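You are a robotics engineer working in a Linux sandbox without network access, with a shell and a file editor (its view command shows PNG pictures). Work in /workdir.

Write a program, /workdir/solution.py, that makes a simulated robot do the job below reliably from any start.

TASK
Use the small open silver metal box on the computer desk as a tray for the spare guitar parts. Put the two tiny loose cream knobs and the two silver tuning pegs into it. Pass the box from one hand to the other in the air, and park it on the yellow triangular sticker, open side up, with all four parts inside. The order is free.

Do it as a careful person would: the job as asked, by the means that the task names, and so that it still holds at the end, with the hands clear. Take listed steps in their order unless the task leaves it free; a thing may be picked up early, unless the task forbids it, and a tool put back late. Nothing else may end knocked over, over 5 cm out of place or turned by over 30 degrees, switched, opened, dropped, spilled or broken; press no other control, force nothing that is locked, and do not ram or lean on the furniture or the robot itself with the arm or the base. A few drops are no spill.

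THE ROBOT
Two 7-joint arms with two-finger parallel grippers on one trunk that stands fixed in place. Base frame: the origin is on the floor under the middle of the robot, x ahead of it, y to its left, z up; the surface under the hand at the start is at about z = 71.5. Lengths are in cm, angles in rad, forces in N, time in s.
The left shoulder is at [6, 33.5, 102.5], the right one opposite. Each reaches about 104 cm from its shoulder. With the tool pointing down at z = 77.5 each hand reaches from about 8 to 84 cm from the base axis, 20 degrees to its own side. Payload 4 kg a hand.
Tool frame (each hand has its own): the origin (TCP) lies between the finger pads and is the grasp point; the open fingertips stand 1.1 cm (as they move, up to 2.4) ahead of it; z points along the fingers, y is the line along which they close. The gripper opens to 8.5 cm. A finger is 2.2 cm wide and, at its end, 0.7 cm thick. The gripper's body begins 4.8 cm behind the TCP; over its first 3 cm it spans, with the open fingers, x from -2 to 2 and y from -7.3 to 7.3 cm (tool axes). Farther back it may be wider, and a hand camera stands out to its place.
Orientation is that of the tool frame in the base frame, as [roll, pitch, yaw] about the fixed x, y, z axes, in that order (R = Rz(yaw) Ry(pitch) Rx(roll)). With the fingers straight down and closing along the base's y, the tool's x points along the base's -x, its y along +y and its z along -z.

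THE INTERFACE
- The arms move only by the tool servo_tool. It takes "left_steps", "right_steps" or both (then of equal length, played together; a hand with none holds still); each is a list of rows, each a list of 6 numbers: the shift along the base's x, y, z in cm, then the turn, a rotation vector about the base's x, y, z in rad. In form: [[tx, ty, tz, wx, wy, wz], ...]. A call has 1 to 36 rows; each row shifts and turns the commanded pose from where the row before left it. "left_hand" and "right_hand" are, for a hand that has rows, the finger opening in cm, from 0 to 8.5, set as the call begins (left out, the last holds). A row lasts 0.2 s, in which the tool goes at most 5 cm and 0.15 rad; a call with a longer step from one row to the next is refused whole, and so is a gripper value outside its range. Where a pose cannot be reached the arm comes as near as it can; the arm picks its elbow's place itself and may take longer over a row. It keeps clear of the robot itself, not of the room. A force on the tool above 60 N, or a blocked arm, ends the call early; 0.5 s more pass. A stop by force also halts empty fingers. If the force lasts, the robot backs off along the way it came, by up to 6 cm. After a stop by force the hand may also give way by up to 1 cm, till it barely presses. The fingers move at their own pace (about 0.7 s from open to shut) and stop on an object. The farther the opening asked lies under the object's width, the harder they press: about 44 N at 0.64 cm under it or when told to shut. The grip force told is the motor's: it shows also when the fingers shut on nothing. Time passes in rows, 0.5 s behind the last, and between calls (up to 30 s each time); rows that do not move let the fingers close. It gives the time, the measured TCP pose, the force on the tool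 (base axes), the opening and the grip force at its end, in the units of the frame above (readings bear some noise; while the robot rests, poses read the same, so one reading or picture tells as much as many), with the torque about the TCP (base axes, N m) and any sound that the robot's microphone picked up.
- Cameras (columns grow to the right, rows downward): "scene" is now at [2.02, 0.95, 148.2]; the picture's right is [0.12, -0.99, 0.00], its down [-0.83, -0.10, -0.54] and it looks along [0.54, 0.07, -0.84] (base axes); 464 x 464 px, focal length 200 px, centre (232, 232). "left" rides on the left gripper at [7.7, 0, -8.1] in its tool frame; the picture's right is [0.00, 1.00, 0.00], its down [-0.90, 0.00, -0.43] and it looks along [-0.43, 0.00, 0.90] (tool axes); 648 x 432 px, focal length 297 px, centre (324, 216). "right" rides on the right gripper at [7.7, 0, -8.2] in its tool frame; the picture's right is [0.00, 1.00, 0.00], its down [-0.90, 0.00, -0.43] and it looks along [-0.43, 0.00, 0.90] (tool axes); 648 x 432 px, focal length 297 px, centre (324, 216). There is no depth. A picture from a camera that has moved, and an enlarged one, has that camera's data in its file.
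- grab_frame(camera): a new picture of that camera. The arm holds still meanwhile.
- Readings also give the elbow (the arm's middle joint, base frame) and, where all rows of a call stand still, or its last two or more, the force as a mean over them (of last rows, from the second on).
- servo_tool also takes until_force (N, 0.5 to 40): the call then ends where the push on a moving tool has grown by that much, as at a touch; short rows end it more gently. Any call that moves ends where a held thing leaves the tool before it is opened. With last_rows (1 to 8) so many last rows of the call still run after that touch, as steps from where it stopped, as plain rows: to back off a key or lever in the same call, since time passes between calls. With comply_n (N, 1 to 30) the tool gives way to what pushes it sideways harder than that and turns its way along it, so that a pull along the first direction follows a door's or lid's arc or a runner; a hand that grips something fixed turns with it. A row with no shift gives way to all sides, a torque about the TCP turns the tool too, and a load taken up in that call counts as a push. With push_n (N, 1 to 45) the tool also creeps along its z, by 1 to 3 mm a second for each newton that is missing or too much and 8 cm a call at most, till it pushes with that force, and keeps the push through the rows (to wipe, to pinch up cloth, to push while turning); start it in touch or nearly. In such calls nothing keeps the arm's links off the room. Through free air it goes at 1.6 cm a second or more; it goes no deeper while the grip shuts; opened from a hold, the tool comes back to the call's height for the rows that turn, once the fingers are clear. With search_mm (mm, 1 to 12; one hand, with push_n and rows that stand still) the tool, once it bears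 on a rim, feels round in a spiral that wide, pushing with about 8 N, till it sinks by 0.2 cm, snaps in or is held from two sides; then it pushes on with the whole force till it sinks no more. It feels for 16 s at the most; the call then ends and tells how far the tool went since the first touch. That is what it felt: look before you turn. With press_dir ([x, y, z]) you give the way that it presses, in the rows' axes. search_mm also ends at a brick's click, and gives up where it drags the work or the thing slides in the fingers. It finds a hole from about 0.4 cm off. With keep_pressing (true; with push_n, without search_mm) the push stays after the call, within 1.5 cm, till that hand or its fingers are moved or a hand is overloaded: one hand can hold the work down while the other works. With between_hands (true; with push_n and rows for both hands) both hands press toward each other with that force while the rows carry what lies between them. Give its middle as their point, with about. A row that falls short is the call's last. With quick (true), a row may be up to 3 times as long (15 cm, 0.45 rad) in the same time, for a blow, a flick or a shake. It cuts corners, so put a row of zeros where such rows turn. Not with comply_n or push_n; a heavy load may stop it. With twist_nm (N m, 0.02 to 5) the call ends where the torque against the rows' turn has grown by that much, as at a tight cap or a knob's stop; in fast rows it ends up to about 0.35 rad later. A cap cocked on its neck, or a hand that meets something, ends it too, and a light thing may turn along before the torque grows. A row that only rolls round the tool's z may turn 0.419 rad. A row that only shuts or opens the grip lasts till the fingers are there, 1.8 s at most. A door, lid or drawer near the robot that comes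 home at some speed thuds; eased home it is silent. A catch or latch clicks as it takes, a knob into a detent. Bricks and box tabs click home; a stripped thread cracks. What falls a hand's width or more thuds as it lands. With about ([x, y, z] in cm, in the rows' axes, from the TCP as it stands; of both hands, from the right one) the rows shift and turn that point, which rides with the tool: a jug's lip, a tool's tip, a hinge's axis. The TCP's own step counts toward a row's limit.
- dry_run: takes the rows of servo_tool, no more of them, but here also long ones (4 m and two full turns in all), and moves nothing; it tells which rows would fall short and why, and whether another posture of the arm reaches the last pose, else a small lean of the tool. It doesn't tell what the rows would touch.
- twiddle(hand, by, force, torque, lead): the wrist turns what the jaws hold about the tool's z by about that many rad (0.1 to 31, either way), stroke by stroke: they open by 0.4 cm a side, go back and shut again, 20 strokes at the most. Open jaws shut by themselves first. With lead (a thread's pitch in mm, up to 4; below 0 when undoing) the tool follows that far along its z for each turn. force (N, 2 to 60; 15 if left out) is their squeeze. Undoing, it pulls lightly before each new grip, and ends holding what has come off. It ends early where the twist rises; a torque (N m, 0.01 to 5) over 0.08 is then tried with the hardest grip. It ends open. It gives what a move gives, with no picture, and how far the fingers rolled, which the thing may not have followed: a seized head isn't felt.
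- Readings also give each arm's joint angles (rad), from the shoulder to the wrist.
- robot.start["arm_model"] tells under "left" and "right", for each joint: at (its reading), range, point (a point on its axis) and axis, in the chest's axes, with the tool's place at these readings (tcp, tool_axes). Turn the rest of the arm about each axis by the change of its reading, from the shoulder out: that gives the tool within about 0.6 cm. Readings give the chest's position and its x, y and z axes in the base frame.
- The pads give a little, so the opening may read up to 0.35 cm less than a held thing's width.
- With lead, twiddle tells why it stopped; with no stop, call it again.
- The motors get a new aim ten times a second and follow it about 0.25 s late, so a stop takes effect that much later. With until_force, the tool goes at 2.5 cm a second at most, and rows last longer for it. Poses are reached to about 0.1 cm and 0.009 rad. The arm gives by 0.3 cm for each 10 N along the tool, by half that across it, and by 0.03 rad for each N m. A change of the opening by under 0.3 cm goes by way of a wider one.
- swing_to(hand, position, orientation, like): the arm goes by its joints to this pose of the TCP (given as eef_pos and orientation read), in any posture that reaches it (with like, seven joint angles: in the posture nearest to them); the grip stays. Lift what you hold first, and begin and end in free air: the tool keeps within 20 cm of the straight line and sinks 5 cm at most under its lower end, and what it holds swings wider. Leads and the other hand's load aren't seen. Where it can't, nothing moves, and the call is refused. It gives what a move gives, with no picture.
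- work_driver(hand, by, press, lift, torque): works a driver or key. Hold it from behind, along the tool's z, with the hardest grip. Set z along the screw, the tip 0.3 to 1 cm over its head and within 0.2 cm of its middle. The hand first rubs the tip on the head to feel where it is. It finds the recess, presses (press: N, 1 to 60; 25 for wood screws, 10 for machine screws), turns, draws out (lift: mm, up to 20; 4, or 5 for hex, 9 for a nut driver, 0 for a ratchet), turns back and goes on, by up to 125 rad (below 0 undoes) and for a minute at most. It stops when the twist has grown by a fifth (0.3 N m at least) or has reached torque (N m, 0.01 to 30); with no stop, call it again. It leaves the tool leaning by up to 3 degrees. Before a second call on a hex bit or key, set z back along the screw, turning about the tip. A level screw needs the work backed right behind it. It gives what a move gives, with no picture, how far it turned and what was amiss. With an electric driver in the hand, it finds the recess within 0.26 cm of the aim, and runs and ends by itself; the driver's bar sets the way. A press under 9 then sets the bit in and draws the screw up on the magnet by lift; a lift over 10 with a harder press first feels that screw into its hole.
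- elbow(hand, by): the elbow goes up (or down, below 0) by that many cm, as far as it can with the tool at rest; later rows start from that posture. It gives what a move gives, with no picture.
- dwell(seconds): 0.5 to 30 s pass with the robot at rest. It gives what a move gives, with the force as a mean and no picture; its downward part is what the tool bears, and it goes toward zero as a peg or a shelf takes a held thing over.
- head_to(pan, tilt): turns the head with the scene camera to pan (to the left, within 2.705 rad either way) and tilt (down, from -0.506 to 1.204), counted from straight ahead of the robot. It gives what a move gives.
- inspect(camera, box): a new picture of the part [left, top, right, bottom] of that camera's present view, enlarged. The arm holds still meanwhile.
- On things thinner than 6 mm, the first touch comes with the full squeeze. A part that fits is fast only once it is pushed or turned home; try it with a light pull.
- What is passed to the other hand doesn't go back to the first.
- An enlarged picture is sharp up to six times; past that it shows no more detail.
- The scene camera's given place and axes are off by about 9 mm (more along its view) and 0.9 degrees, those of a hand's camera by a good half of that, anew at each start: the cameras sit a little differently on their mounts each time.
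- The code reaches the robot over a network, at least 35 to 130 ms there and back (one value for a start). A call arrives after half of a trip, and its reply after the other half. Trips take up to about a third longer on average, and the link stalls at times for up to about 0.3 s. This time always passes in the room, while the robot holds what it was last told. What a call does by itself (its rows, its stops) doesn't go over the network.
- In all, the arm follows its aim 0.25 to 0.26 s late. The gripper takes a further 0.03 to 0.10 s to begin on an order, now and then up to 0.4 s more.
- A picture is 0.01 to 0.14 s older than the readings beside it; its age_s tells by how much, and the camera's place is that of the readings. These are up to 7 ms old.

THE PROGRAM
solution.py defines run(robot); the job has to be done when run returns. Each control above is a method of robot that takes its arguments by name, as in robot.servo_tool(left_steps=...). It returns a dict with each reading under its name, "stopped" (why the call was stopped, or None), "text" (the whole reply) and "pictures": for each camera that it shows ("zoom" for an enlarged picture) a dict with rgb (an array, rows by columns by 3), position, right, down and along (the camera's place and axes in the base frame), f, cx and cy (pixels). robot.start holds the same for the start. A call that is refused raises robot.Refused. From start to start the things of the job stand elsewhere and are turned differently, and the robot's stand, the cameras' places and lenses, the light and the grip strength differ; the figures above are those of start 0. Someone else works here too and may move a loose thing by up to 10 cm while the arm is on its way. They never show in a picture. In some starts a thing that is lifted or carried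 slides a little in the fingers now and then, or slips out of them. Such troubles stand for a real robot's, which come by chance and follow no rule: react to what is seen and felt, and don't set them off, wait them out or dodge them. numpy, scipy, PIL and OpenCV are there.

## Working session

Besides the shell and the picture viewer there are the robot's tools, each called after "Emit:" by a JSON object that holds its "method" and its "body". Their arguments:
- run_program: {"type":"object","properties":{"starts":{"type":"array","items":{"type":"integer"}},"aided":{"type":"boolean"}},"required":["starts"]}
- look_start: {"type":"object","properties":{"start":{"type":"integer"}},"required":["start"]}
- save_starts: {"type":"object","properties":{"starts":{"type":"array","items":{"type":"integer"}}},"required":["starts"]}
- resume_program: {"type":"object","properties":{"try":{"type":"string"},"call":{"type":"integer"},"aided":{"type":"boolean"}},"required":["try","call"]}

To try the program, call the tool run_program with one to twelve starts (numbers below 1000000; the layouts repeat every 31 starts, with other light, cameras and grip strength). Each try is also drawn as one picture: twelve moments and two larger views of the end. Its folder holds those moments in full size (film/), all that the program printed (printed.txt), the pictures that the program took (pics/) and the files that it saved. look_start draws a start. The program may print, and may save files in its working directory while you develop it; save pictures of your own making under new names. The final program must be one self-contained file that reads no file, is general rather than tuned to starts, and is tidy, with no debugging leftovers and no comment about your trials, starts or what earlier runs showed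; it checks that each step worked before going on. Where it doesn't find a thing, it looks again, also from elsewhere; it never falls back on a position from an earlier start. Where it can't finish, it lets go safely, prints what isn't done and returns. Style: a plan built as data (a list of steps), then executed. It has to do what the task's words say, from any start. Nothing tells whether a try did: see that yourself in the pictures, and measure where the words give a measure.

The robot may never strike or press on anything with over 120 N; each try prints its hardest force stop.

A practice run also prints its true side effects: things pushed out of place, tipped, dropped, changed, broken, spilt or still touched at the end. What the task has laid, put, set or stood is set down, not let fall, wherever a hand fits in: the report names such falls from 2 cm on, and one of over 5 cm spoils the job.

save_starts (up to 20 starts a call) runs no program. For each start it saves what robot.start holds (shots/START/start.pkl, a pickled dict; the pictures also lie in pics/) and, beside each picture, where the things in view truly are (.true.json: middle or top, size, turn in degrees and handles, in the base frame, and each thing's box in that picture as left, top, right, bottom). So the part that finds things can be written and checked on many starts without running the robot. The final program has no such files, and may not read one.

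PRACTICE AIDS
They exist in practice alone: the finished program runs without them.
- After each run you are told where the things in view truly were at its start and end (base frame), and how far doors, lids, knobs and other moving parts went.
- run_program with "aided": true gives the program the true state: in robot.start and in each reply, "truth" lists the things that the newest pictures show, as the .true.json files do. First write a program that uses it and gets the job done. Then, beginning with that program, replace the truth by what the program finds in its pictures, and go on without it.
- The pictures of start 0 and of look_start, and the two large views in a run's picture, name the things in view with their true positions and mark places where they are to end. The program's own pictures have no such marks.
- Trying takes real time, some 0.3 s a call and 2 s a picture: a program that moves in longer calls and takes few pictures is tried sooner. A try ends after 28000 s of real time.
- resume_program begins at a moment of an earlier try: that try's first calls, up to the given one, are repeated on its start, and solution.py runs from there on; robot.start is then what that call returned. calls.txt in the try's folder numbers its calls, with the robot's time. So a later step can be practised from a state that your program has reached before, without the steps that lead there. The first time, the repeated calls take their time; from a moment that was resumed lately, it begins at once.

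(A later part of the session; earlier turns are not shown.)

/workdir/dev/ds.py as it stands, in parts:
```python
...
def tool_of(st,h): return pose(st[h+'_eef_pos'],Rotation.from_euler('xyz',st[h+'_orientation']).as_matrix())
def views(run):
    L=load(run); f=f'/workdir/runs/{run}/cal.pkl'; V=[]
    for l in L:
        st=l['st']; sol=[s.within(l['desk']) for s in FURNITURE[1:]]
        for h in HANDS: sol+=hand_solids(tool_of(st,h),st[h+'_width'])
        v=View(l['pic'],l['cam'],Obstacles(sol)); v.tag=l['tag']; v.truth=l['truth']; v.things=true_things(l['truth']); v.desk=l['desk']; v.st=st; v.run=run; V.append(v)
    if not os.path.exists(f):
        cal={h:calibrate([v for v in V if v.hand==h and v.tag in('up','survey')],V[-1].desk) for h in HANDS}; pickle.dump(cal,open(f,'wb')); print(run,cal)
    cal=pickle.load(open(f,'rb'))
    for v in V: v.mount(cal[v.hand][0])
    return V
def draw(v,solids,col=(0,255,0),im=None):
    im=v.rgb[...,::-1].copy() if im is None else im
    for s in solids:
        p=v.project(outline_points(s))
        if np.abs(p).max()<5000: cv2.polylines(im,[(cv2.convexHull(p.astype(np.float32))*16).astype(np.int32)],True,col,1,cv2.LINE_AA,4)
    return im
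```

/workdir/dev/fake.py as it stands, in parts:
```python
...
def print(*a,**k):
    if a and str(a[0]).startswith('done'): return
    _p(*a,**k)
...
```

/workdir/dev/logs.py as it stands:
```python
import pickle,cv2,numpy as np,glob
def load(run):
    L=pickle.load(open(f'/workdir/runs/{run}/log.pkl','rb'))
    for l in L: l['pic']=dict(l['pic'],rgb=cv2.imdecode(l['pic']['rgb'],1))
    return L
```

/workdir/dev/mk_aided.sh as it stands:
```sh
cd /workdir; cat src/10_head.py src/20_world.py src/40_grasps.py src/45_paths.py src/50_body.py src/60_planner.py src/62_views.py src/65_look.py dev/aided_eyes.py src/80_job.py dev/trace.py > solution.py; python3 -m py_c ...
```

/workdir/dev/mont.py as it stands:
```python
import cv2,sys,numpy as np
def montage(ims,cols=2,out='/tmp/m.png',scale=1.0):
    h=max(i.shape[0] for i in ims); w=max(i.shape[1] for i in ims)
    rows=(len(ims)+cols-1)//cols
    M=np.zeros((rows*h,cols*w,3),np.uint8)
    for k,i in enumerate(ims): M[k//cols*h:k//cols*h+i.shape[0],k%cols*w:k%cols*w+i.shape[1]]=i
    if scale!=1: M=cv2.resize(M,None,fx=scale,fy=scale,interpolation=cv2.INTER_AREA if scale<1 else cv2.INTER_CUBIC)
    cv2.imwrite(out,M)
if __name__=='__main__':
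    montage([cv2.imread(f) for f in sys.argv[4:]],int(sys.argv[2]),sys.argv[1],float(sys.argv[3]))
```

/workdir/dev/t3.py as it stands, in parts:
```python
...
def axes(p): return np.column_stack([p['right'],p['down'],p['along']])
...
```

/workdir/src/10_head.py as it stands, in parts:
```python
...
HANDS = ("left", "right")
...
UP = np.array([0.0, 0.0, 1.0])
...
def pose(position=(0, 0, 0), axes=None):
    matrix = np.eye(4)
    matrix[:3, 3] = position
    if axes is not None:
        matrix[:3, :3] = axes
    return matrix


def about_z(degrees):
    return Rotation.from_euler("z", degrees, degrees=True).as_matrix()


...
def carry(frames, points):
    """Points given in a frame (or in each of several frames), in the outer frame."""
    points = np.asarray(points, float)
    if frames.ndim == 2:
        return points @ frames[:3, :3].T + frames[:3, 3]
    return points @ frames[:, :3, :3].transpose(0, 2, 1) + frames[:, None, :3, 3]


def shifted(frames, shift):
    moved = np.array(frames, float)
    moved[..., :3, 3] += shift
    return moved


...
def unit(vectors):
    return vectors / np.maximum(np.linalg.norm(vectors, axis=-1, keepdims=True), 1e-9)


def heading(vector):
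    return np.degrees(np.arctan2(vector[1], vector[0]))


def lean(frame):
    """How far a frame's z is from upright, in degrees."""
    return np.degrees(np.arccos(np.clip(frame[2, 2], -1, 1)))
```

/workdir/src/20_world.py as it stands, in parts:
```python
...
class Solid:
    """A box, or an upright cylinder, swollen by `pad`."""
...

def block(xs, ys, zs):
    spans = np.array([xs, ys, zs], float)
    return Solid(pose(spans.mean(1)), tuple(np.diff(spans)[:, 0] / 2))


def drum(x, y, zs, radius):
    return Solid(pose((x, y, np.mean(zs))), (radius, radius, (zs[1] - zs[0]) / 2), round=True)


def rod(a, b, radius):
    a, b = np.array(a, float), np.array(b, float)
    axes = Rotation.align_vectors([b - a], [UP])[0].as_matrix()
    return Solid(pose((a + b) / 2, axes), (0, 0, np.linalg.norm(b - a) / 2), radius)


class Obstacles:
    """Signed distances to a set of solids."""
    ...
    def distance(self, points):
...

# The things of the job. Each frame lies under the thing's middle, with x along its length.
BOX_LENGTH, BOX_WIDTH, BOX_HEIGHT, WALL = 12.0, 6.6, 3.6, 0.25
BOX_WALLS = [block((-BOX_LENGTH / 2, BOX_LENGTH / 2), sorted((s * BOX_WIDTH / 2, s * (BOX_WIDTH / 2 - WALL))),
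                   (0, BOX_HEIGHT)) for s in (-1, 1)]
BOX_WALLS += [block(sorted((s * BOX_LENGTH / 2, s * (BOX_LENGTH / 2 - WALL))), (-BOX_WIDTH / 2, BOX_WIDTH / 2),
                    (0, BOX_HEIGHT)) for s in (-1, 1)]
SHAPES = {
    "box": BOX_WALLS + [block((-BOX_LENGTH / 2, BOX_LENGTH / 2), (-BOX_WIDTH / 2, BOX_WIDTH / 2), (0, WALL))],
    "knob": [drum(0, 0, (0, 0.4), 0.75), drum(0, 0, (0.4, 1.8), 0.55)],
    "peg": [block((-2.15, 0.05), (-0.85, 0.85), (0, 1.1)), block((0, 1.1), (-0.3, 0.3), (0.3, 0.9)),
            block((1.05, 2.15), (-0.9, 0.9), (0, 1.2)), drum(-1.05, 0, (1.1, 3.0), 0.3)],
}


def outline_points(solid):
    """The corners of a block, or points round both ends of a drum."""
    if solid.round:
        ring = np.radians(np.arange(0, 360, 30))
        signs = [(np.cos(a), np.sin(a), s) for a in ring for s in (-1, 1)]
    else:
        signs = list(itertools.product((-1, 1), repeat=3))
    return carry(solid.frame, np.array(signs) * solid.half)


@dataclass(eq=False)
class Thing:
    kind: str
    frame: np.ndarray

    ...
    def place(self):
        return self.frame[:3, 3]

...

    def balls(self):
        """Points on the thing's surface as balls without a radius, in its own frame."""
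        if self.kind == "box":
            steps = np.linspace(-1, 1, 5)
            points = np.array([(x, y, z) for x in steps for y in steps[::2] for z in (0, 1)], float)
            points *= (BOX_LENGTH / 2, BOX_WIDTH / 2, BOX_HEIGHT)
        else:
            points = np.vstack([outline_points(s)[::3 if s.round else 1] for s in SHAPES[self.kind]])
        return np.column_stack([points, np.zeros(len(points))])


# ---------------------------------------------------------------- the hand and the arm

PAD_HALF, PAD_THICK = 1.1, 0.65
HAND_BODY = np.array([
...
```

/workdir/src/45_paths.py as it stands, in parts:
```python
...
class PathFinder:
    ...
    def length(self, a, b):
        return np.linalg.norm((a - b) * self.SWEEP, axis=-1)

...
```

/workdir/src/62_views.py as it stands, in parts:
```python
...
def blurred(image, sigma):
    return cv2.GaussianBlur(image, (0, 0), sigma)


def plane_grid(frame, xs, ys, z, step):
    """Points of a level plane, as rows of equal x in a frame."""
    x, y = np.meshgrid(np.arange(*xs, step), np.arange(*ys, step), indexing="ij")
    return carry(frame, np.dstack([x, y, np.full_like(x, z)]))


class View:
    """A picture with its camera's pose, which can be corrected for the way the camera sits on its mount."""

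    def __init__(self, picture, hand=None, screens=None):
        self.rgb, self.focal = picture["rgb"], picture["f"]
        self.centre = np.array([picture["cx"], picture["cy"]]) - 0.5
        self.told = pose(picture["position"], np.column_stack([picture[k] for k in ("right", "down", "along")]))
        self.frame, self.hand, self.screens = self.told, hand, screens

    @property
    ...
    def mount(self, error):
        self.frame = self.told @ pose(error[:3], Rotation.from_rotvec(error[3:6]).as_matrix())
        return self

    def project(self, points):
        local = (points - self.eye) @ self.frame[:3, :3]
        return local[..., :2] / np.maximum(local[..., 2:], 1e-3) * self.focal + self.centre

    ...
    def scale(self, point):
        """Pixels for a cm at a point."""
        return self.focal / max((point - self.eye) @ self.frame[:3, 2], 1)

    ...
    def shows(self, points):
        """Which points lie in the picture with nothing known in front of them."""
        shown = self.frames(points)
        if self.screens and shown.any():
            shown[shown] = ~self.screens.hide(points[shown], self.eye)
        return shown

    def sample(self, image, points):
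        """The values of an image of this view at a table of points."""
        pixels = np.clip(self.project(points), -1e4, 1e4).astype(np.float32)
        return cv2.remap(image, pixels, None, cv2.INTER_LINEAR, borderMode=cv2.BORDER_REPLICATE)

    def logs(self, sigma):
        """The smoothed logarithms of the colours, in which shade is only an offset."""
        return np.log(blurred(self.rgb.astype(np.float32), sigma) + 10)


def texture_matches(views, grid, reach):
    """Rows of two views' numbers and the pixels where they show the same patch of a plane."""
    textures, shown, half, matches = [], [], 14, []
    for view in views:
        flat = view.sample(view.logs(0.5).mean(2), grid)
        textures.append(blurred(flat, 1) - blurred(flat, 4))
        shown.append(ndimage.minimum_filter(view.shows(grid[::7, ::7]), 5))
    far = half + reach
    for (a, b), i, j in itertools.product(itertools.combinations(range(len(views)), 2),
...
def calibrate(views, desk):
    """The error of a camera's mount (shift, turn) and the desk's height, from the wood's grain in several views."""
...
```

View /tmp/m1.png

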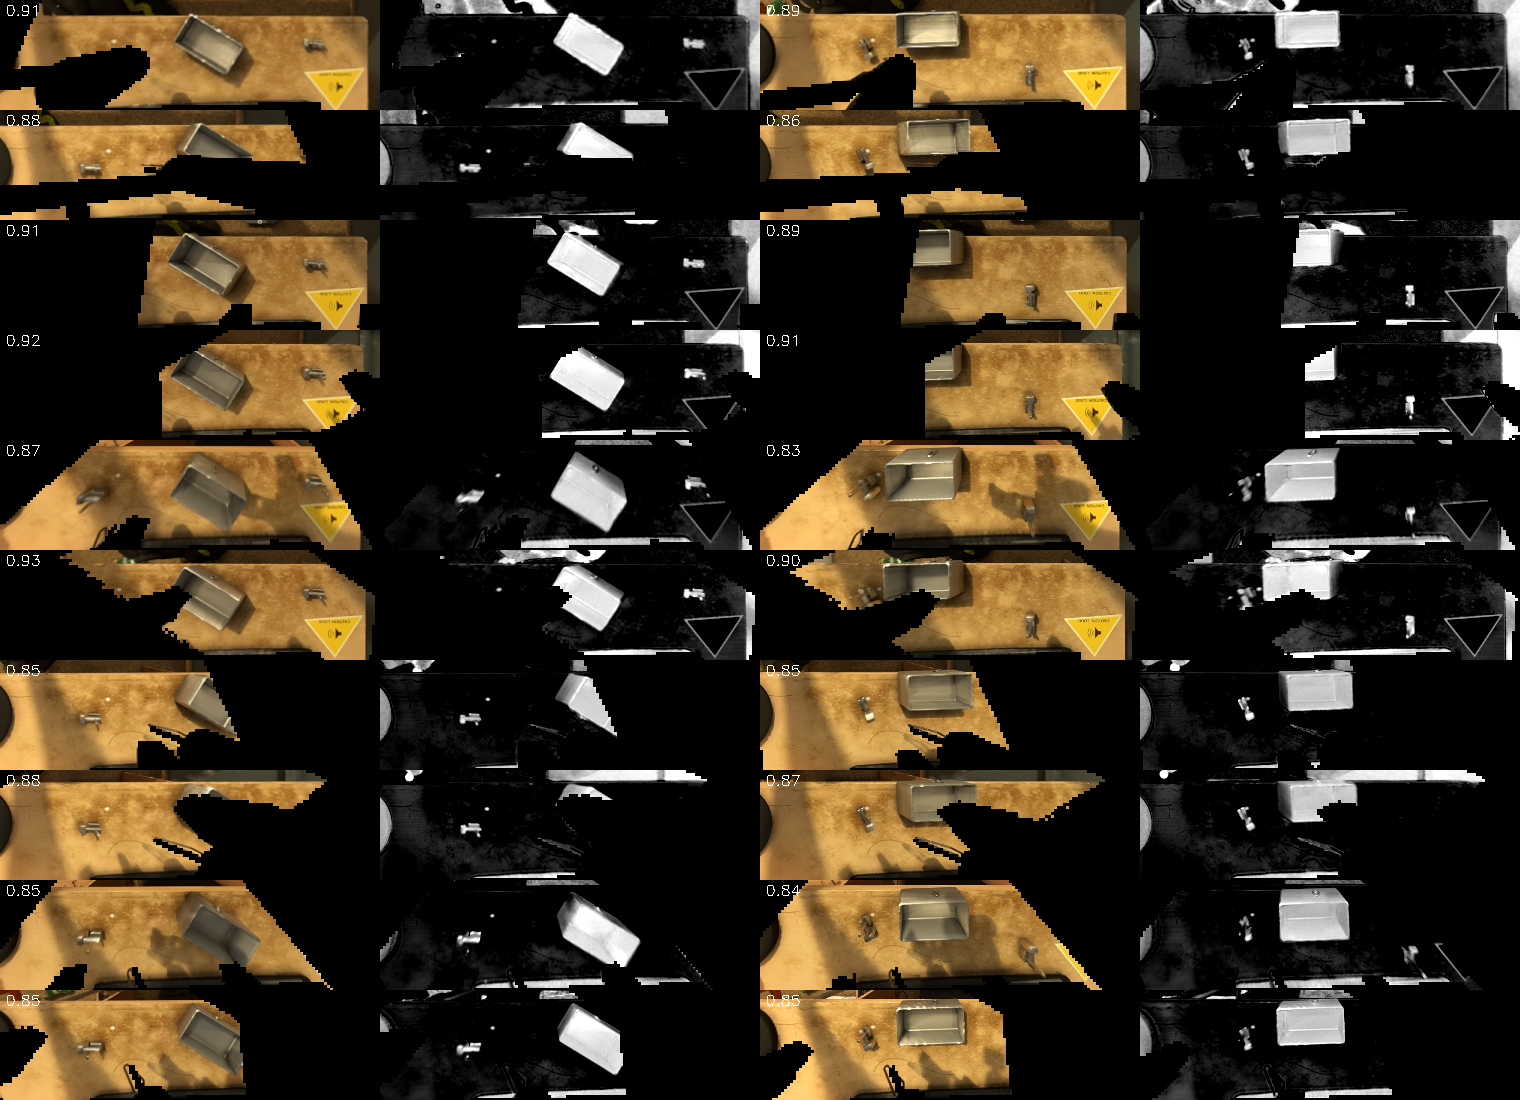

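```bash
cd /workdir; python3 - <<'E'
s=open('src/20_world.py').read()
a=s.index('# The things of the job.'); b=s.index('@dataclass(eq=False)')
s=s[:a]+'''# The things of the job. Each frame lies under the thing's middle, with x along its length.
BOX_LENGTH, BOX_WIDTH, BOX_HEIGHT, WALL, FLOOR = 12.0, 6.6, 3.6, 0.25, 0.4
BOX_WALLS = [block((-BOX_LENGTH / 2, BOX_LENGTH / 2), sorted((s * BOX_WIDTH / 2, s * (BOX_WIDTH / 2 - WALL))),
                   (0, BOX_HEIGHT)) for s in (-1, 1)]
BOX_WALLS += [block(sorted((s * BOX_LENGTH / 2, s * (BOX_LENGTH / 2 - WALL))), (-BOX_WIDTH / 2, BOX_WIDTH / 2),
                    (0, BOX_HEIGHT)) for s in (-1, 1)]
SHAPES = {
    "box": BOX_WALLS + [block((-BOX_LENGTH / 2, BOX_LENGTH / 2), (-BOX_WIDTH / 2, BOX_WIDTH / 2), (0, FLOOR))],
    "knob": [drum(0, 0, (0, 0.4), 0.75), drum(0, 0, (0.4, 1.8), 0.55)],
    "peg": [block((-2.1, 0.0), (-0.8, 0.8), (0, 1.0), 0.12),        # body
            block((1.05, 2.15), (-0.9, 0.9), (0, 1.8), 0.3),        # button
            rod((-1.9, 0, 1.25), (1.0, 0, 1.25), 0.28),             # shaft
            rod((-1.1, 0, 1.5), (-1.1, 0, 2.75), 0.27)],            # post
}


def ring(count):
    angles = np.linspace(0, 2 * np.pi, count, endpoint=False)
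    return np.column_stack([np.cos(angles), np.sin(angles)])


def outline_points(solid):
    """The corners of a block, or points round both ends of a drum, without the swelling."""
    signs = [(*xy, z) for xy in (ring(16) if solid.round else itertools.product((-1, 1), repeat=2)) for z in (-1, 1)]
    return carry(solid.frame, np.unique(np.array(signs) * solid.half, axis=0))


'''+s[b:]
s=s.replace('''def block(xs, ys, zs):
    spans = np.array([xs, ys, zs], float)
    return Solid(pose(spans.mean(1)), tuple(np.diff(spans)[:, 0] / 2))
''','''def block(xs, ys, zs, rounding=0.0):
    spans = np.array([xs, ys, zs], float)
    return Solid(pose(spans.mean(1)), tuple(np.diff(spans)[:, 0] / 2 - rounding), rounding)
''')
a=s.index('    def balls(self):'); b=s.index('# ---------------------------------------------------------------- the hand')
s=s[:a]+'''    def balls(self):
        """Balls (rows of x, y, z, radius) that span the thing, in its own frame."""
        if self.kind == "box":
            steps = np.linspace(-1, 1, 5)
            return np.array([(x * BOX_LENGTH / 2, y * BOX_WIDTH / 2, z, 0)
                             for x in steps for y in steps[::2] for z in (0, BOX_HEIGHT)])
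        return np.array([(*point, s.pad) for s in SHAPES[self.kind] for point in outline_points(s)[::3 if s.round else 1]])

    def bottom(self):
        balls = self.balls()
        return (carry(self.frame, balls[:, :3])[:, 2] - balls[:, 3]).min()


'''+s[b:]
open('src/20_world.py','w').write(s)
s=open('src/62_views.py').read()
s=s.replace('''    def __init__(self, picture, hand=None, screens=None):
        self.rgb, self.focal = picture["rgb"], picture["f"]
        self.centre = np.array([picture["cx"], picture["cy"]]) - 0.5
        self.told = pose(picture["position"], np.column_stack([picture[k] for k in ("right", "down", "along")]))
        self.frame, self.hand, self.screens = self.told, hand, screens
''','''    def __init__(self, rgb, focal, centre, frame, hand=None, screens=None):
        self.rgb, self.focal, self.centre, self.hand, self.screens = rgb, focal, centre, hand, screens
        self.told = self.frame = frame
        self.wood = 0.9

    @classmethod
    def of(cls, picture, hand, screens):
        frame = pose(picture["position"], np.column_stack([picture[key] for key in ("right", "down", "along")]))
        return cls(picture["rgb"], picture["f"], np.array([picture["cx"], picture["cy"]]) - 0.5, frame, hand, screens)
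''')
s=s.replace('''        return np.log(blurred(self.rgb.astype(np.float32), sigma) + 10)
''','''        return np.log(blurred(self.rgb.astype(np.float32), sigma) + 10)

    def warmth(self, sigma=0.6):
        logs = self.logs(sigma)
        return logs[..., 0] - logs[..., 2]

    def paleness(self):
        """1 on metal and on cream, 0 on wood, in its shade too, and on black."""
        light = blurred(self.rgb[..., 1].astype(np.float32), 0.6)
        return np.clip((self.wood - 0.06 - self.warmth()) / 0.4, 0, 1) * np.clip((light - 25) / 35, 0, 1)
''')
open('src/62_views.py','w').write(s)
s=open('dev/ds.py').read()
s=s.replace("View(l['pic']","View.of(l['pic']")
s=s.replace("""    for v in V: v.mount(cal[v.hand][0])
""","""    for v in V: v.mount(cal[v.hand][0])
    G=plane_grid(V[0].desk,(1,16),(-70,-1),0,1.)
    for h in HANDS:
        w=np.median(np.concatenate([v.sample(v.warmth(),G)[v.shows(G)] for v in V if v.hand==h and v.tag=='survey']))
        for v in V:
            if v.hand==h: v.wood=float(w)
""")
s=s.replace("""def draw(""","""def dots(v,t,col=(0,255,0),im=None,step=.12):
    im=v.rgb[...,::-1].copy() if im is None else im
    for p in v.project(carry(t.frame,contour(t,v.eye,step)[0])):
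        if np.abs(p).max()<3000: cv2.circle(im,(p*16).astype(int),12,col,-1,cv2.LINE_AA,4)
    return im
def draw(""")
open('dev/ds.py','w').write(s)
E
cat > src/63_fit.py <<'E'
# ---------------------------------------------------------------- fitting outlines to pictures

def box_rim(z, corner=0.6):
    return np.array([(*(np.sign(way) * (BOX_LENGTH / 2 - corner, BOX_WIDTH / 2 - corner) + corner * way), z)
                     for way in ring(20) @ about_z(9)[:2, :2]])


# Each kind's outline is that of convex clouds of points, swollen by a radius.
CLOUDS = {kind: [(outline_points(solid), solid.pad) for solid in solids] for kind, solids in SHAPES.items()}
CLOUDS["box"] = [(box_rim(BOX_HEIGHT - 0.05), 0), (np.vstack([box_rim(0.2), box_rim(BOX_HEIGHT - 0.05)]), 0)]
INSIDES = {kind: Obstacles(solids) for kind, solids in SHAPES.items()}


def contour(thing, eye, step):
    """Points along the outlines of a thing that an eye sees, and their outward normals, in the thing's frame."""
    eye = carry(np.linalg.inv(thing.frame), eye)
    along = unit(UP - eye)
    right = unit(np.cross(along, (0.31, 0.53, 0.79)))
    across = np.array([right, np.cross(along, right)])
    points, normals = [], []
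    for cloud, radius in CLOUDS[thing.kind]:
        if radius:
            cloud = (cloud[:, None] + radius * ring(12) @ across).reshape(-1, 3)
        flat = (cloud - eye) @ across.T / ((cloud - eye) @ along)[:, None] * np.linalg.norm(eye)
        hull = cv2.convexHull(flat.astype(np.float32), returnPoints=False)[:, 0]
        hull = np.r_[hull, hull[0]]
        marks = np.r_[0, np.cumsum(np.linalg.norm(np.diff(flat[hull], axis=0), axis=1))]
        even = np.arange(step / 2, marks[-1], step)
        points.append(np.column_stack([np.interp(even, marks, column) for column in cloud[hull].T]))
        normals.append(unit(np.cross(np.diff(cloud[hull], axis=0)[np.searchsorted(marks, even) - 1], points[-1] - eye)))
    points, normals = np.vstack(points), np.vstack(normals)
    sight = points[:, None] + np.array([0.1, 0.35, 0.7, 1.1, 1.6])[:, None] * unit(eye - points)[:, None]
    seen = INSIDES[thing.kind].distance(sight).min(1) > -0.1
    return points[seen], normals[seen]


class Window(View):
    """The surroundings of a place in a view, with the slope of paleness and the direction of edges at one blur."""

    def __init__(self, view, place, radius, blur):
        pixel, along = blur / 1.5, unit(place - view.eye)
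        right = unit(np.cross(view.frame[:3, 1], along))
        down = np.cross(along, right)
        steps = np.arange(-radius, radius, pixel)
        points = place + steps[:, None] * right + steps[:, None, None] * down
        rgb = view.sample(blurred(view.rgb.astype(np.float32), max(0.4 * pixel * view.scale(place), 0.3)), points)
        super().__init__(rgb, np.linalg.norm(place - view.eye) / pixel, np.full(2, radius / pixel),
                         pose(view.eye, np.column_stack([right, down, along])))
        self.wood, self.blur = view.wood, blur
        few = cv2.resize(points, (22, 22))
        self.clear = cv2.resize(np.float32(view.shows(few + 2.5 * unit(view.eye - few))), rgb.shape[:2])
        fall_y, fall_x = np.gradient(-3.8 * blurred(self.paleness(), 1.5))
        dy, dx = np.gradient(self.logs(0.7), axis=(0, 1))
        energy = blurred((dx * dx + dy * dy).mean(2), 1) + 0.04 ** 2
        ways = [blurred(part.mean(2), 1) / energy for part in (dx * dx - dy * dy, 2 * dx * dy)]
        self.features = np.dstack([fall_x, fall_y, *[blurred(way, 0.8) for way in ways]]).astype(np.float32)

    def votes(self, thing, frames):
        """The support that this window gives to each of some frames near the thing's, and how much of it shows."""
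        points, normals = contour(thing, self.eye, max(1.5 * self.blur, 0.3 if thing.kind == "box" else 0.12))
        at = carry(thing.frame, points)
        x, y = unit(self.project(carry(thing.frame, points + 0.01 * normals)) - self.project(at)).T
        clear = (self.sample(self.clear, at[None])[0] > 0.9) & self.frames(at, 1)
        weights = np.column_stack([x, y, x * x - y * y, 2 * x * y]) * clear[:, None] / len(points)
        return np.einsum("fpc,pc->f", self.sample(self.features, carry(frames, points)), weights), clear.mean()


def support(windows, thing, frames):
    """How well each frame agrees with the pictures: about 0 by chance and 1 for a sharp, pale outline."""
    votes, shares = zip(*[window.votes(thing, frames) for window in windows])
    return np.sum(votes, 0) / max(sum(shares), 0.45)


def nudges(frame, shifts, turns, axes=np.eye(3)[:2], spin=UP, pivot=None):
    """The frames got by each pair of shifts along two axes and each turn (degrees) about a third."""
    pivot = frame[:3, 3] if pivot is None else pivot
    moves = np.array(list(itertools.product(shifts, repeat=2))) @ axes
    turned = [pose(pivot, Rotation.from_rotvec(np.radians(turn) * spin).as_matrix()) @ shifted(frame, -pivot)
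              for turn in turns]
    return np.concatenate([shifted(np.tile(one, (len(moves), 1, 1)), moves) for one in turned])


RADIUS = {"box": 7.2, "peg": 2.7, "knob": 1.4}
BLURS = {"box": (0.5, 0.22, 0.1), "peg": (0.25, 0.12, 0.06), "knob": (0.2, 0.1, 0.05)}


def fit(views, kind, seeds, reach, **freedom):
    """The thing that agrees best with the views, within `reach` of one of the seed frames, and its support."""
    middle = np.mean([carry(seed, UP) for seed in seeds], 0)
    views = [view for view in views if view.frames(middle, -0.6 * RADIUS[kind] * view.scale(middle))]
    ranked = [(0.0, seed) for seed in seeds]
    for level, blur in enumerate(BLURS[kind]):
        windows = [Window(view, middle, RADIUS[kind] + reach + 1, blur) for view in views]
        windows = [window for window in windows if window.clear.mean() > 0.15]
        if not windows:
            return Thing(kind, seeds[0]), 0.0
        turn = np.degrees(blur / RADIUS[kind])
        grids = [(np.arange(-reach, reach + 0.01, blur), [0])] if level == 0 else []
        grids += [(size * blur * np.arange(-2, 3), size * turn * np.arange(-2, 3)) for size in (0.7, 0.25)[:level + 1]]
        for shifts, turns in grids:
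            frames = [nudges(frame, shifts, turns, **freedom) for _, frame in ranked]
            scores = [support(windows, Thing(kind, frame), near) for (_, frame), near in zip(ranked, frames)]
            ranked = sorted(((score.max(), near[score.argmax()]) for score, near in zip(scores, frames)),
                            key=lambda entry: -entry[0])[:(10, 3, 1)[level]]
    return Thing(kind, ranked[0][1]), ranked[0][0]


def turned(kind, place, axes=np.eye(3)):
    """Seed frames for a thing that rests at a place with any heading."""
    low = Thing(kind, pose(axes=axes)).bottom()
    middle = axes @ UP * (1, 1, 0)
    headings = [0] if kind == "knob" and abs(axes[2, 2]) > 0.9 else range(0, 180 if kind == "box" else 360, 15)
    return [pose(place, about_z(angle)) @ pose(-middle - low * UP, axes) for angle in headings]


E
cd dev; export OMP_NUM_THREADS=1; cat > t14.py <<'E'
exec(open('ds.py').read())
rng=np.random.default_rng(0); ims=[]
def err(a,b):
    d=np.linalg.inv(b.frame)@a.frame; y=heading(d[:3,0])
    return f"{(a.place-b.place)[:2]} {(y+90)%180-90 if a.kind=='box' else y:.1f}"
for s in(1,2,3,5):
    A=views(f'006_start{s}'); V=[v for v in A if v.tag=='survey']; T={}
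    for v in V:
        for t in v.things:
            if t.kind!='knob': T[tuple(t.place)]=t
    for t in T.values():
        t0=time.time(); f,sc=fit(V,t.kind,turned(t.kind,t.place+[*rng.uniform(-.8,.8,2),0]),1.5); print(s,t.kind,err(f,t),f'{sc:.2f} {time.time()-t0:.1f}s')
    for v in A:
        if v.tag in('pegzoom','check peg'):
            t=min([t for t in v.things if t.kind=='peg'],key=lambda t:np.linalg.norm(v.project(t.place)-(324,216)),default=None)
            if t is None or t.place[2]>71.55: continue
            f,sc=fit([v],t.kind,turned(t.kind,t.place+[*rng.uniform(-.8,.8,2),0]),1.5); print('     ',v.tag,v.hand[0],err(f,t),f'{sc:.2f}'); ims.append(dots(v,f)[40:400,110:540])
montage(ims[::4][:12],4,'/tmp/m1.png',1)
E
time python3 t14.py
```

```text
1 box [-0.06 -0.05] -0.5 1.16 2.5s
1 peg [ 0.03 -0.02] 0.8 0.57 1.9s
1 peg [-0.04 -0.07] 0.2 0.55 2.4s
      pegzoom l [ 0.07 -0.06] 0.9 0.80
      pegzoom l [0.11 0.04] -1.3 0.62
      pegzoom l [0.28 0.07] -0.4 0.60
      pegzoom l [ 0.1  -0.32] -0.4 0.73
      pegzoom l [-0.01 -0.  ] 0.6 0.66
      pegzoom r [-0.01 -0.02] -1.1 0.64
      pegzoom r [-0.03 -0.08] -1.2 0.66
      pegzoom r [-0.03 -0.12] -1.0 0.73
      pegzoom r [-0.12 -0.05] -1.1 0.64
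      check peg l [-0.1   0.04] 1.2 0.86
2 box [0.09 0.02] 0.4 1.05 2.0s
2 peg [0.15 0.08] -0.0 0.48 1.3s
2 peg [ 0.12 -0.12] 0.4 0.41 1.3s
      pegzoom l [0.12 0.09] 0.8 0.80
      pegzoom l [0.17 0.02] -1.6 0.70
      pegzoom l [ 0.2  -0.14] -0.1 0.58
      pegzoom l [0.27 0.04] -7.2 0.66
      pegzoom r [ 0.2  -0.01] -7.0 0.64
      pegzoom r [0.24 0.04] -7.7 0.63
      pegzoom r [ 0.22 -0.23] -0.2 0.68
      pegzoom r [ 0.14 -0.17] 2.2 0.66
      check peg l [-0.1  -0.01] 5.7 0.49
      check peg l [0.36 0.13] -3.5 0.59
      check peg l [0.35 0.05] -3.2 0.57
3 box [0.14 0.01] -0.3 1.21 1.6s
3 peg [ 0.08 -0.06] -0.3 0.52 2.4s
3 peg [ 0.13 -0.06] -1.2 0.44 2.3s
      pegzoom l [ 0.03 -0.04] -2.2 0.71
      pegzoom l [0.1 0. ] 0.6 0.64
      pegzoom l [0.07 0.  ] -1.2 0.64
      pegzoom l [ 0.17 -0.15] 0.5 0.52
      pegzoom l [ 0.14 -0.11] 0.2 0.67
      pegzoom r [0.12 0.04] -1.9 0.57
      pegzoom r [ 0.18 -0.07] -0.2 0.39
      pegzoom r [0.31 0.03] -6.0 0.58
      pegzoom r [-0.01  0.04] -0.9 0.58
      pegzoom r [ 0.1  -0.01] 0.1 0.56
      pegzoom r [0.08 0.07] -4.0 0.62
      pegzoom r [0.11 0.02] -0.8 0.59
      check peg r [-0.02  0.17] -1.1 0.64
      check peg r [-0.11  0.18] -6.7 0.24
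      check peg l [0.19 0.2 ] -1.6 0.57
      check peg l [0.24 0.01] -0.3 0.55
5 box [-0.03 -0.04] 0.2 1.20 2.2s
5 peg [-0.06 -0.12] -0.6 0.40 1.8s
5 peg [ 0.07 -0.02] 2.2 0.37 2.0s
      pegzoom l [-0.07 -0.15] -4.1 0.67
      pegzoom l [-0.13 -0.08] 0.6 0.57
      pegzoom l [-0.06 -0.17] -2.1 0.55
      pegzoom l [ 0.21 -0.27] 1.9 0.52
      pegzoom l [-0.15 -0.1 ] -2.2 0.63
      pegzoom r [0.18 0.1 ] -3.2 0.55
      pegzoom r [0.06 0.03] 0.4 0.58
      pegzoom r [0.08 0.22] 0.3 0.54
      pegzoom r [ 0.15 -0.06] 0.0 0.55
      pegzoom r [ 0.19 -0.05] 0.6 0.54
      check peg l [ 0.01 -0.12] -1.2 0.74
      check peg l [ 0.09 -0.07] 0.8 0.54
real	0m47.830s
user	0m45.106s
sys	0m2.072s
```

View /tmp/m1.png

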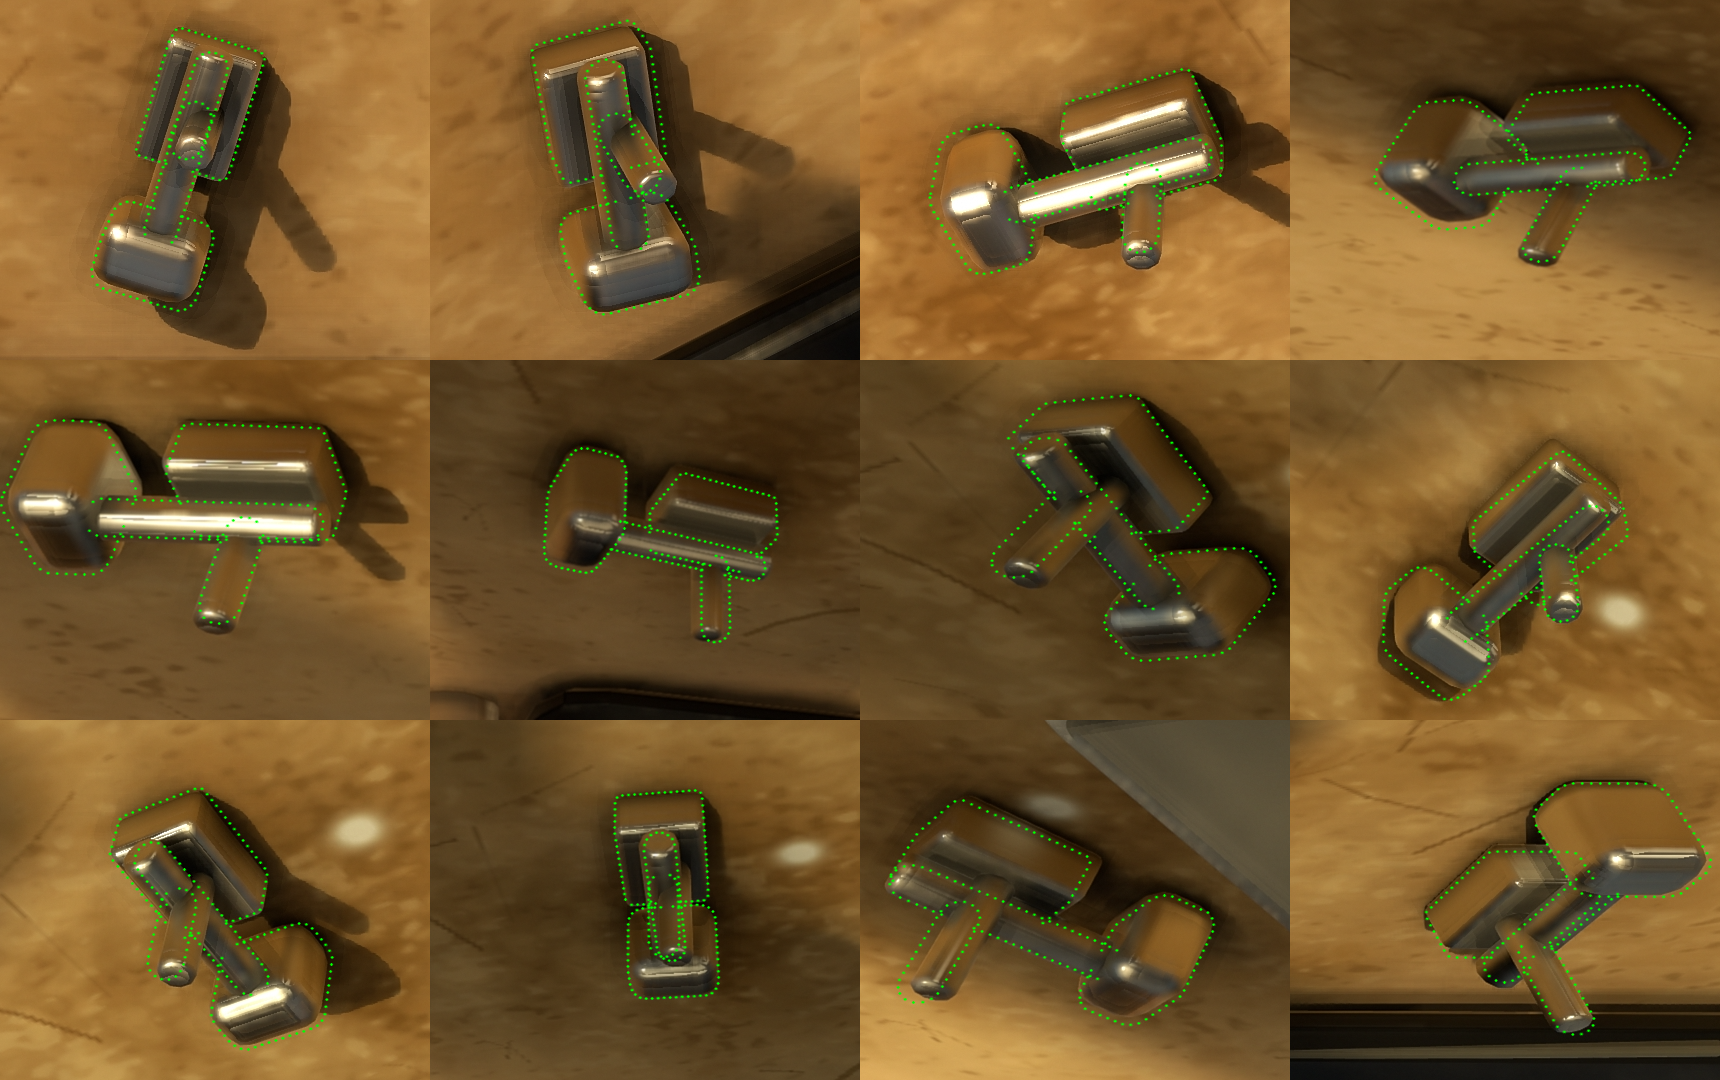

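```bash
cd /workdir/dev; export OMP_NUM_THREADS=1; cat > t15.py <<'E'
exec(open('ds.py').read())
kind=sys.argv[1]; D=[]
for s in(1,2,3,5):
    for v in views(f'006_start{s}'):
        if v.tag in(('pegzoom','check peg') if kind=='peg' else('check knob','riserzoom')):
            for t in v.things:
                if t.kind!=kind or abs(t.place[2]-(71.5 if kind=='peg' else 81.4))>.05 or not v.frames(t.place+UP,60): continue
                f,sc=fit([v],kind,[t.frame],.5)
                if kind=='knob': print(s,v.tag,f.place-t.place,round(sc,2))
                if sc>.45: D.append([Window(v,f.place+UP,RADIUS[kind]+.8,.045),f])
print(len(D))
if kind=='peg':
    x=np.array([-2.1,0,.8,1.0,.12, 1.05,2.15,.9,1.8,.3, -1.9,1.25,.28, -1.1,2.75,.27])
    def mk(x): return [block(x[:2],(-x[2],x[2]),(0,x[3]),x[4]),block(x[5:7],(-x[7],x[7]),(0,x[8]),x[9]),rod((x[10],0,x[11]),(1,0,x[11]),x[12]),rod((x[13],0,1.5),(x[13],0,x[14]),x[15])]
else:
    x=np.array([.75,.4,.58,.5,1.8,.75])
    def mk(x): return [drum(0,0,(0,x[1]),x[0]),drum(0,0,(x[1],x[4]),x[2])]
def use(x):
    S=mk(x); CLOUDS[kind]=[(outline_points(s),s.pad) for s in S]; INSIDES[kind]=Obstacles(S)
    if kind=='knob':
        R=lambda r,z:np.c_[r*ring(16),np.full(16,z)]; CLOUDS[kind]=[(np.vstack([R(x[0],0),R(x[5],x[1])]),0),(np.vstack([R(x[2],x[1]),R(x[3],x[4])]),0)]
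def sc(x,upd=False):
    use(x); tot=0
    for d in D:
        F=nudges(d[1].frame,.035*np.arange(-2,3),[-1.2,0,1.2] if kind=='peg' else[0]); s=support([d[0]],d[1],F); tot+=s.max()
        if upd: d[1]=Thing(kind,F[s.argmax()])
    return tot/len(D)
for step in(.06,.06,.03):
    sc(x,1); best=sc(x,1)
    for i in range(len(x)):
        for d in(step,-step):
            y=x.copy(); y[i]+=d
            if kind=='peg' and y[4]<.01: continue
            s=sc(y)
            if s>best: best,x=s,y; break
    print(round(best,3),x,flush=True)
E
(python3 t15.py peg > /tmp/a.txt & python3 t15.py knob > /tmp/b.txt; wait); cat /tmp/a.txt /tmp/b.txt
```

```text
47
0.642 [-2.04  0.06  0.74  1.    0.12  1.05  2.09  0.84  1.74  0.3  -1.96  1.31  0.22 -1.04  2.69  0.27]
0.681 [-1.98  0.12  0.74  0.94  0.12  0.99  2.09  0.84  1.68  0.3  -1.96  1.37  0.22 -0.98  2.69  0.27]
0.689 [-2.01  0.12  0.77  0.91  0.12  0.99  2.12  0.84  1.68  0.3  -1.96  1.4   0.22 -0.98  2.69  0.27]
1 riserzoom [-0.18  0.17  0.  ] 1.05
1 riserzoom [-0.18  0.2   0.  ] 1.03
1 check knob [-0.09  0.17  0.  ] 0.97
1 check knob [-0.12  0.39  0.  ] 0.47
1 riserzoom [-0.16  0.18  0.  ] 1.11
1 check knob [-0.13  0.16  0.  ] 1.03
2 riserzoom [ 0.12 -0.15  0.  ] 1.1
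2 riserzoom [ 0.09 -0.14  0.  ] 1.07
2 check knob [ 0.03 -0.22  0.  ] 0.94
2 check knob [-0.   -0.03  0.  ] 0.62
2 riserzoom [ 0.08 -0.12  0.  ] 1.16
2 check knob [ 0.09 -0.18  0.  ] 1.15
3 riserzoom [0.04 0.02 0.  ] 1.09
3 riserzoom [0.   0.05 0.  ] 1.01
3 check knob [ 0.06 -0.07  0.  ] 0.91
3 check knob [-0.02  0.29  0.  ] 0.44
3 riserzoom [ 0.01 -0.02  0.  ] 1.14
3 check knob [-0.    0.04  0.  ] 1.08
5 riserzoom [-0.03 -0.04  0.  ] 1.16
5 riserzoom [-0.01 -0.06  0.  ] 1.14
5 check knob [ 0.05 -0.31  0.  ] 0.99
5 check knob [ 0.02 -0.16  0.  ] 0.43
5 riserzoom [ 0.07 -0.06  0.  ] 1.1
5 check knob [ 0.1 -0.1  0. ] 1.12
22
1.153 [0.69 0.34 0.64 0.5  1.8  0.75]
1.254 [0.63 0.28 0.7  0.5  1.8  0.75]
1.301 [0.63 0.28 0.73 0.47 1.8  0.78]
```

```bash
cd /workdir/dev; export OMP_NUM_THREADS=1; cat > t16.py <<'E'
exec(open('ds.py').read())
for s in map(int,sys.argv[1:]):
    A=views(f'006_start{s}'); cal={}
    for h in HANDS:
        V=[v for v in A if v.hand==h and (v.tag in('up','survey','final','load') or v.tag=='check box' and v.st[h+'_width']>8)]
        print(s,h,[f"{heading(tool_of(v.st,h)[:3,1])-90:.0f}/{180-lean(tool_of(v.st,h)):.0f}" for v in V])
        m,z=calibrate(V,V[0].desk); print('   ',m[:3],m[3:]*57.3,round(z,2),'was',pickle.load(open(f'/workdir/runs/006_start{s}/cal.pkl','rb'))[h][0][:3]); cal[h]=(m,z)
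    pickle.dump(cal,open(f'/workdir/runs/006_start{s}/cal.pkl','wb'))
    for v in views(f'006_start{s}'):
        if v.tag in('check knob','riserzoom'):
            for t in v.things:
                if t.kind!='knob' or abs(t.place[2]-81.4)>.05 or not v.frames(t.place+UP,60): continue
                f,sc=fit([v],'knob',[t.frame],.5)
                if sc>.8: print('     ',v.tag,(f.place-t.place)[:2],round(sc,2))
E
(python3 t16.py 1 2 > /tmp/a.txt & python3 t16.py 3 5 > /tmp/b.txt; wait); cat /tmp/a.txt /tmp/b.txt
python3 - <<'E'
exec(open('ds.py').read())
ims=[]
A=views('006_start3')
for v in A:
    if v.tag=='check knob':
        for t in v.things:
            if t.kind=='knob' and v.frames(t.place+UP,60):
                f,sc=fit([v],'knob',[t.frame],.5); u=v.project(f.place+UP).astype(int); im=v.rgb[...,::-1].copy()
                if len(ims)<4 and u[1]>90: ims.append(cv2.resize(dots(v,f,step=.2)[u[1]-90:u[1]+90,u[0]-90:u[0]+90],None,fx=2.4,fy=2.4,interpolation=2))
V=[v for v in A if v.tag in('check box','load')]
for v in V[:4]:
    t=[t for t in v.things if t.kind=='box'][0]; f,sc=fit([v],'box',[t.frame],.5); u=np.clip(v.project(f.place+UP).astype(int),108,[540,324]); print(f.place-t.place,sc)
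    ims.append(cv2.resize(dots(v,f,step=.7)[u[1]-108:u[1]+108,u[0]-108:u[0]+108],None,fx=2,fy=2,interpolation=2))
montage(ims,4,'/tmp/m1.png',1)
E
```

```text
1 left ['0/0', '0/15', '30/5', '-10/25', '-35/5', '-135/20', '-135/20', '61/20', '0/10', '70/10']
    [ 0.31 -0.    0.14] [-0.17  0.43 -0.58] 71.52 was [0.28 0.02 0.12]
1 right ['-0/0', '-0/0', '35/10', '0/25', '-30/17', '-104/20', '-104/20']
    [-0.03  0.18 -0.06] [ 0.63 -0.17  0.06] 71.45 was [-0.03  0.2  -0.06]
      riserzoom [-0.19  0.18] 1.05
      riserzoom [-0.18  0.2 ] 1.03
      check knob [-0.1  0.2] 0.97
      riserzoom [-0.17  0.18] 1.11
      check knob [-0.11  0.15] 1.02
2 left ['0/0', '0/15', '30/5', '-10/25', '-35/5', '-135/28', '-135/27', '34/28', '-0/10', '70/10']
    [-0.44  0.28 -0.23] [ 0.24  0.2  -0.45] 71.52 was [-0.39  0.28 -0.25]
2 right ['-0/0', '-0/0', '35/10', '0/25', '-30/17', '-122/10', '-122/10']
    [-0.03  0.71  1.76] [ 0.16 -0.31  0.09] 71.54 was [-0.1   0.79  1.65]
      riserzoom [ 0.02 -0.07] 1.06
      riserzoom [-0.03 -0.03] 1.04
      check knob [-0.03  0.04] 0.89
      riserzoom [-0.04 -0.03] 1.13
      check knob [ 0.01 -0.08] 1.1
3 left ['0/0', '-0/15', '30/5', '-10/13', '-35/5', '-135/20', '-135/20', '64/20', '0/10', '70/10']
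    [-0.44 -0.1  -0.62] [-0.    0.14 -0.13] 71.6 was [-0.45 -0.11 -0.69]
3 right ['-0/0', '-0/0', '35/10', '-0/13', '-30/17', '-5/20', '-5/20']
    [-0.01 -0.49  0.25] [ 0.26  0.   -0.21] 71.52 was [ 0.02 -0.52  0.26]
      riserzoom [ 0.1  -0.02] 1.09
      riserzoom [0.04 0.03] 1.03
      check knob [ 0.07 -0.11] 0.92
      riserzoom [ 0.04 -0.04] 1.14
      check knob [0.03 0.01] 1.1
5 left ['0/0', '0/15', '30/5', '-10/25', '-35/5', '-135/20', '-135/20', '-125/20', '-0/10', '70/10']
    [ 0.29 -0.59 -0.09] [-0.53  0.34 -0.01] 71.54 was [ 0.26 -0.62 -0.07]
5 right ['0/0', '-0/0', '35/10', '0/25', '-30/17', '-88/20', '-88/20']
    [-0.72 -0.08  0.06] [-0.35 -0.04 -0.11] 71.63 was [-0.69 -0.08  0.03]
      riserzoom [-0.02 -0.07] 1.15
      riserzoom [-0.01 -0.08] 1.14
      check knob [ 0.04 -0.36] 0.98
      riserzoom [ 0.07 -0.09] 1.12
      check knob [ 0.09 -0.11] 1.12
[ 0.13 -0.07  0.  ] 1.26215018451728
[ 0.01 -0.12  0.  ] 0.6870481328718258
[-0.05 -0.1   0.  ] 1.1898156915502949
[-0.16 -0.06  0.  ] 0.545538995766558
```

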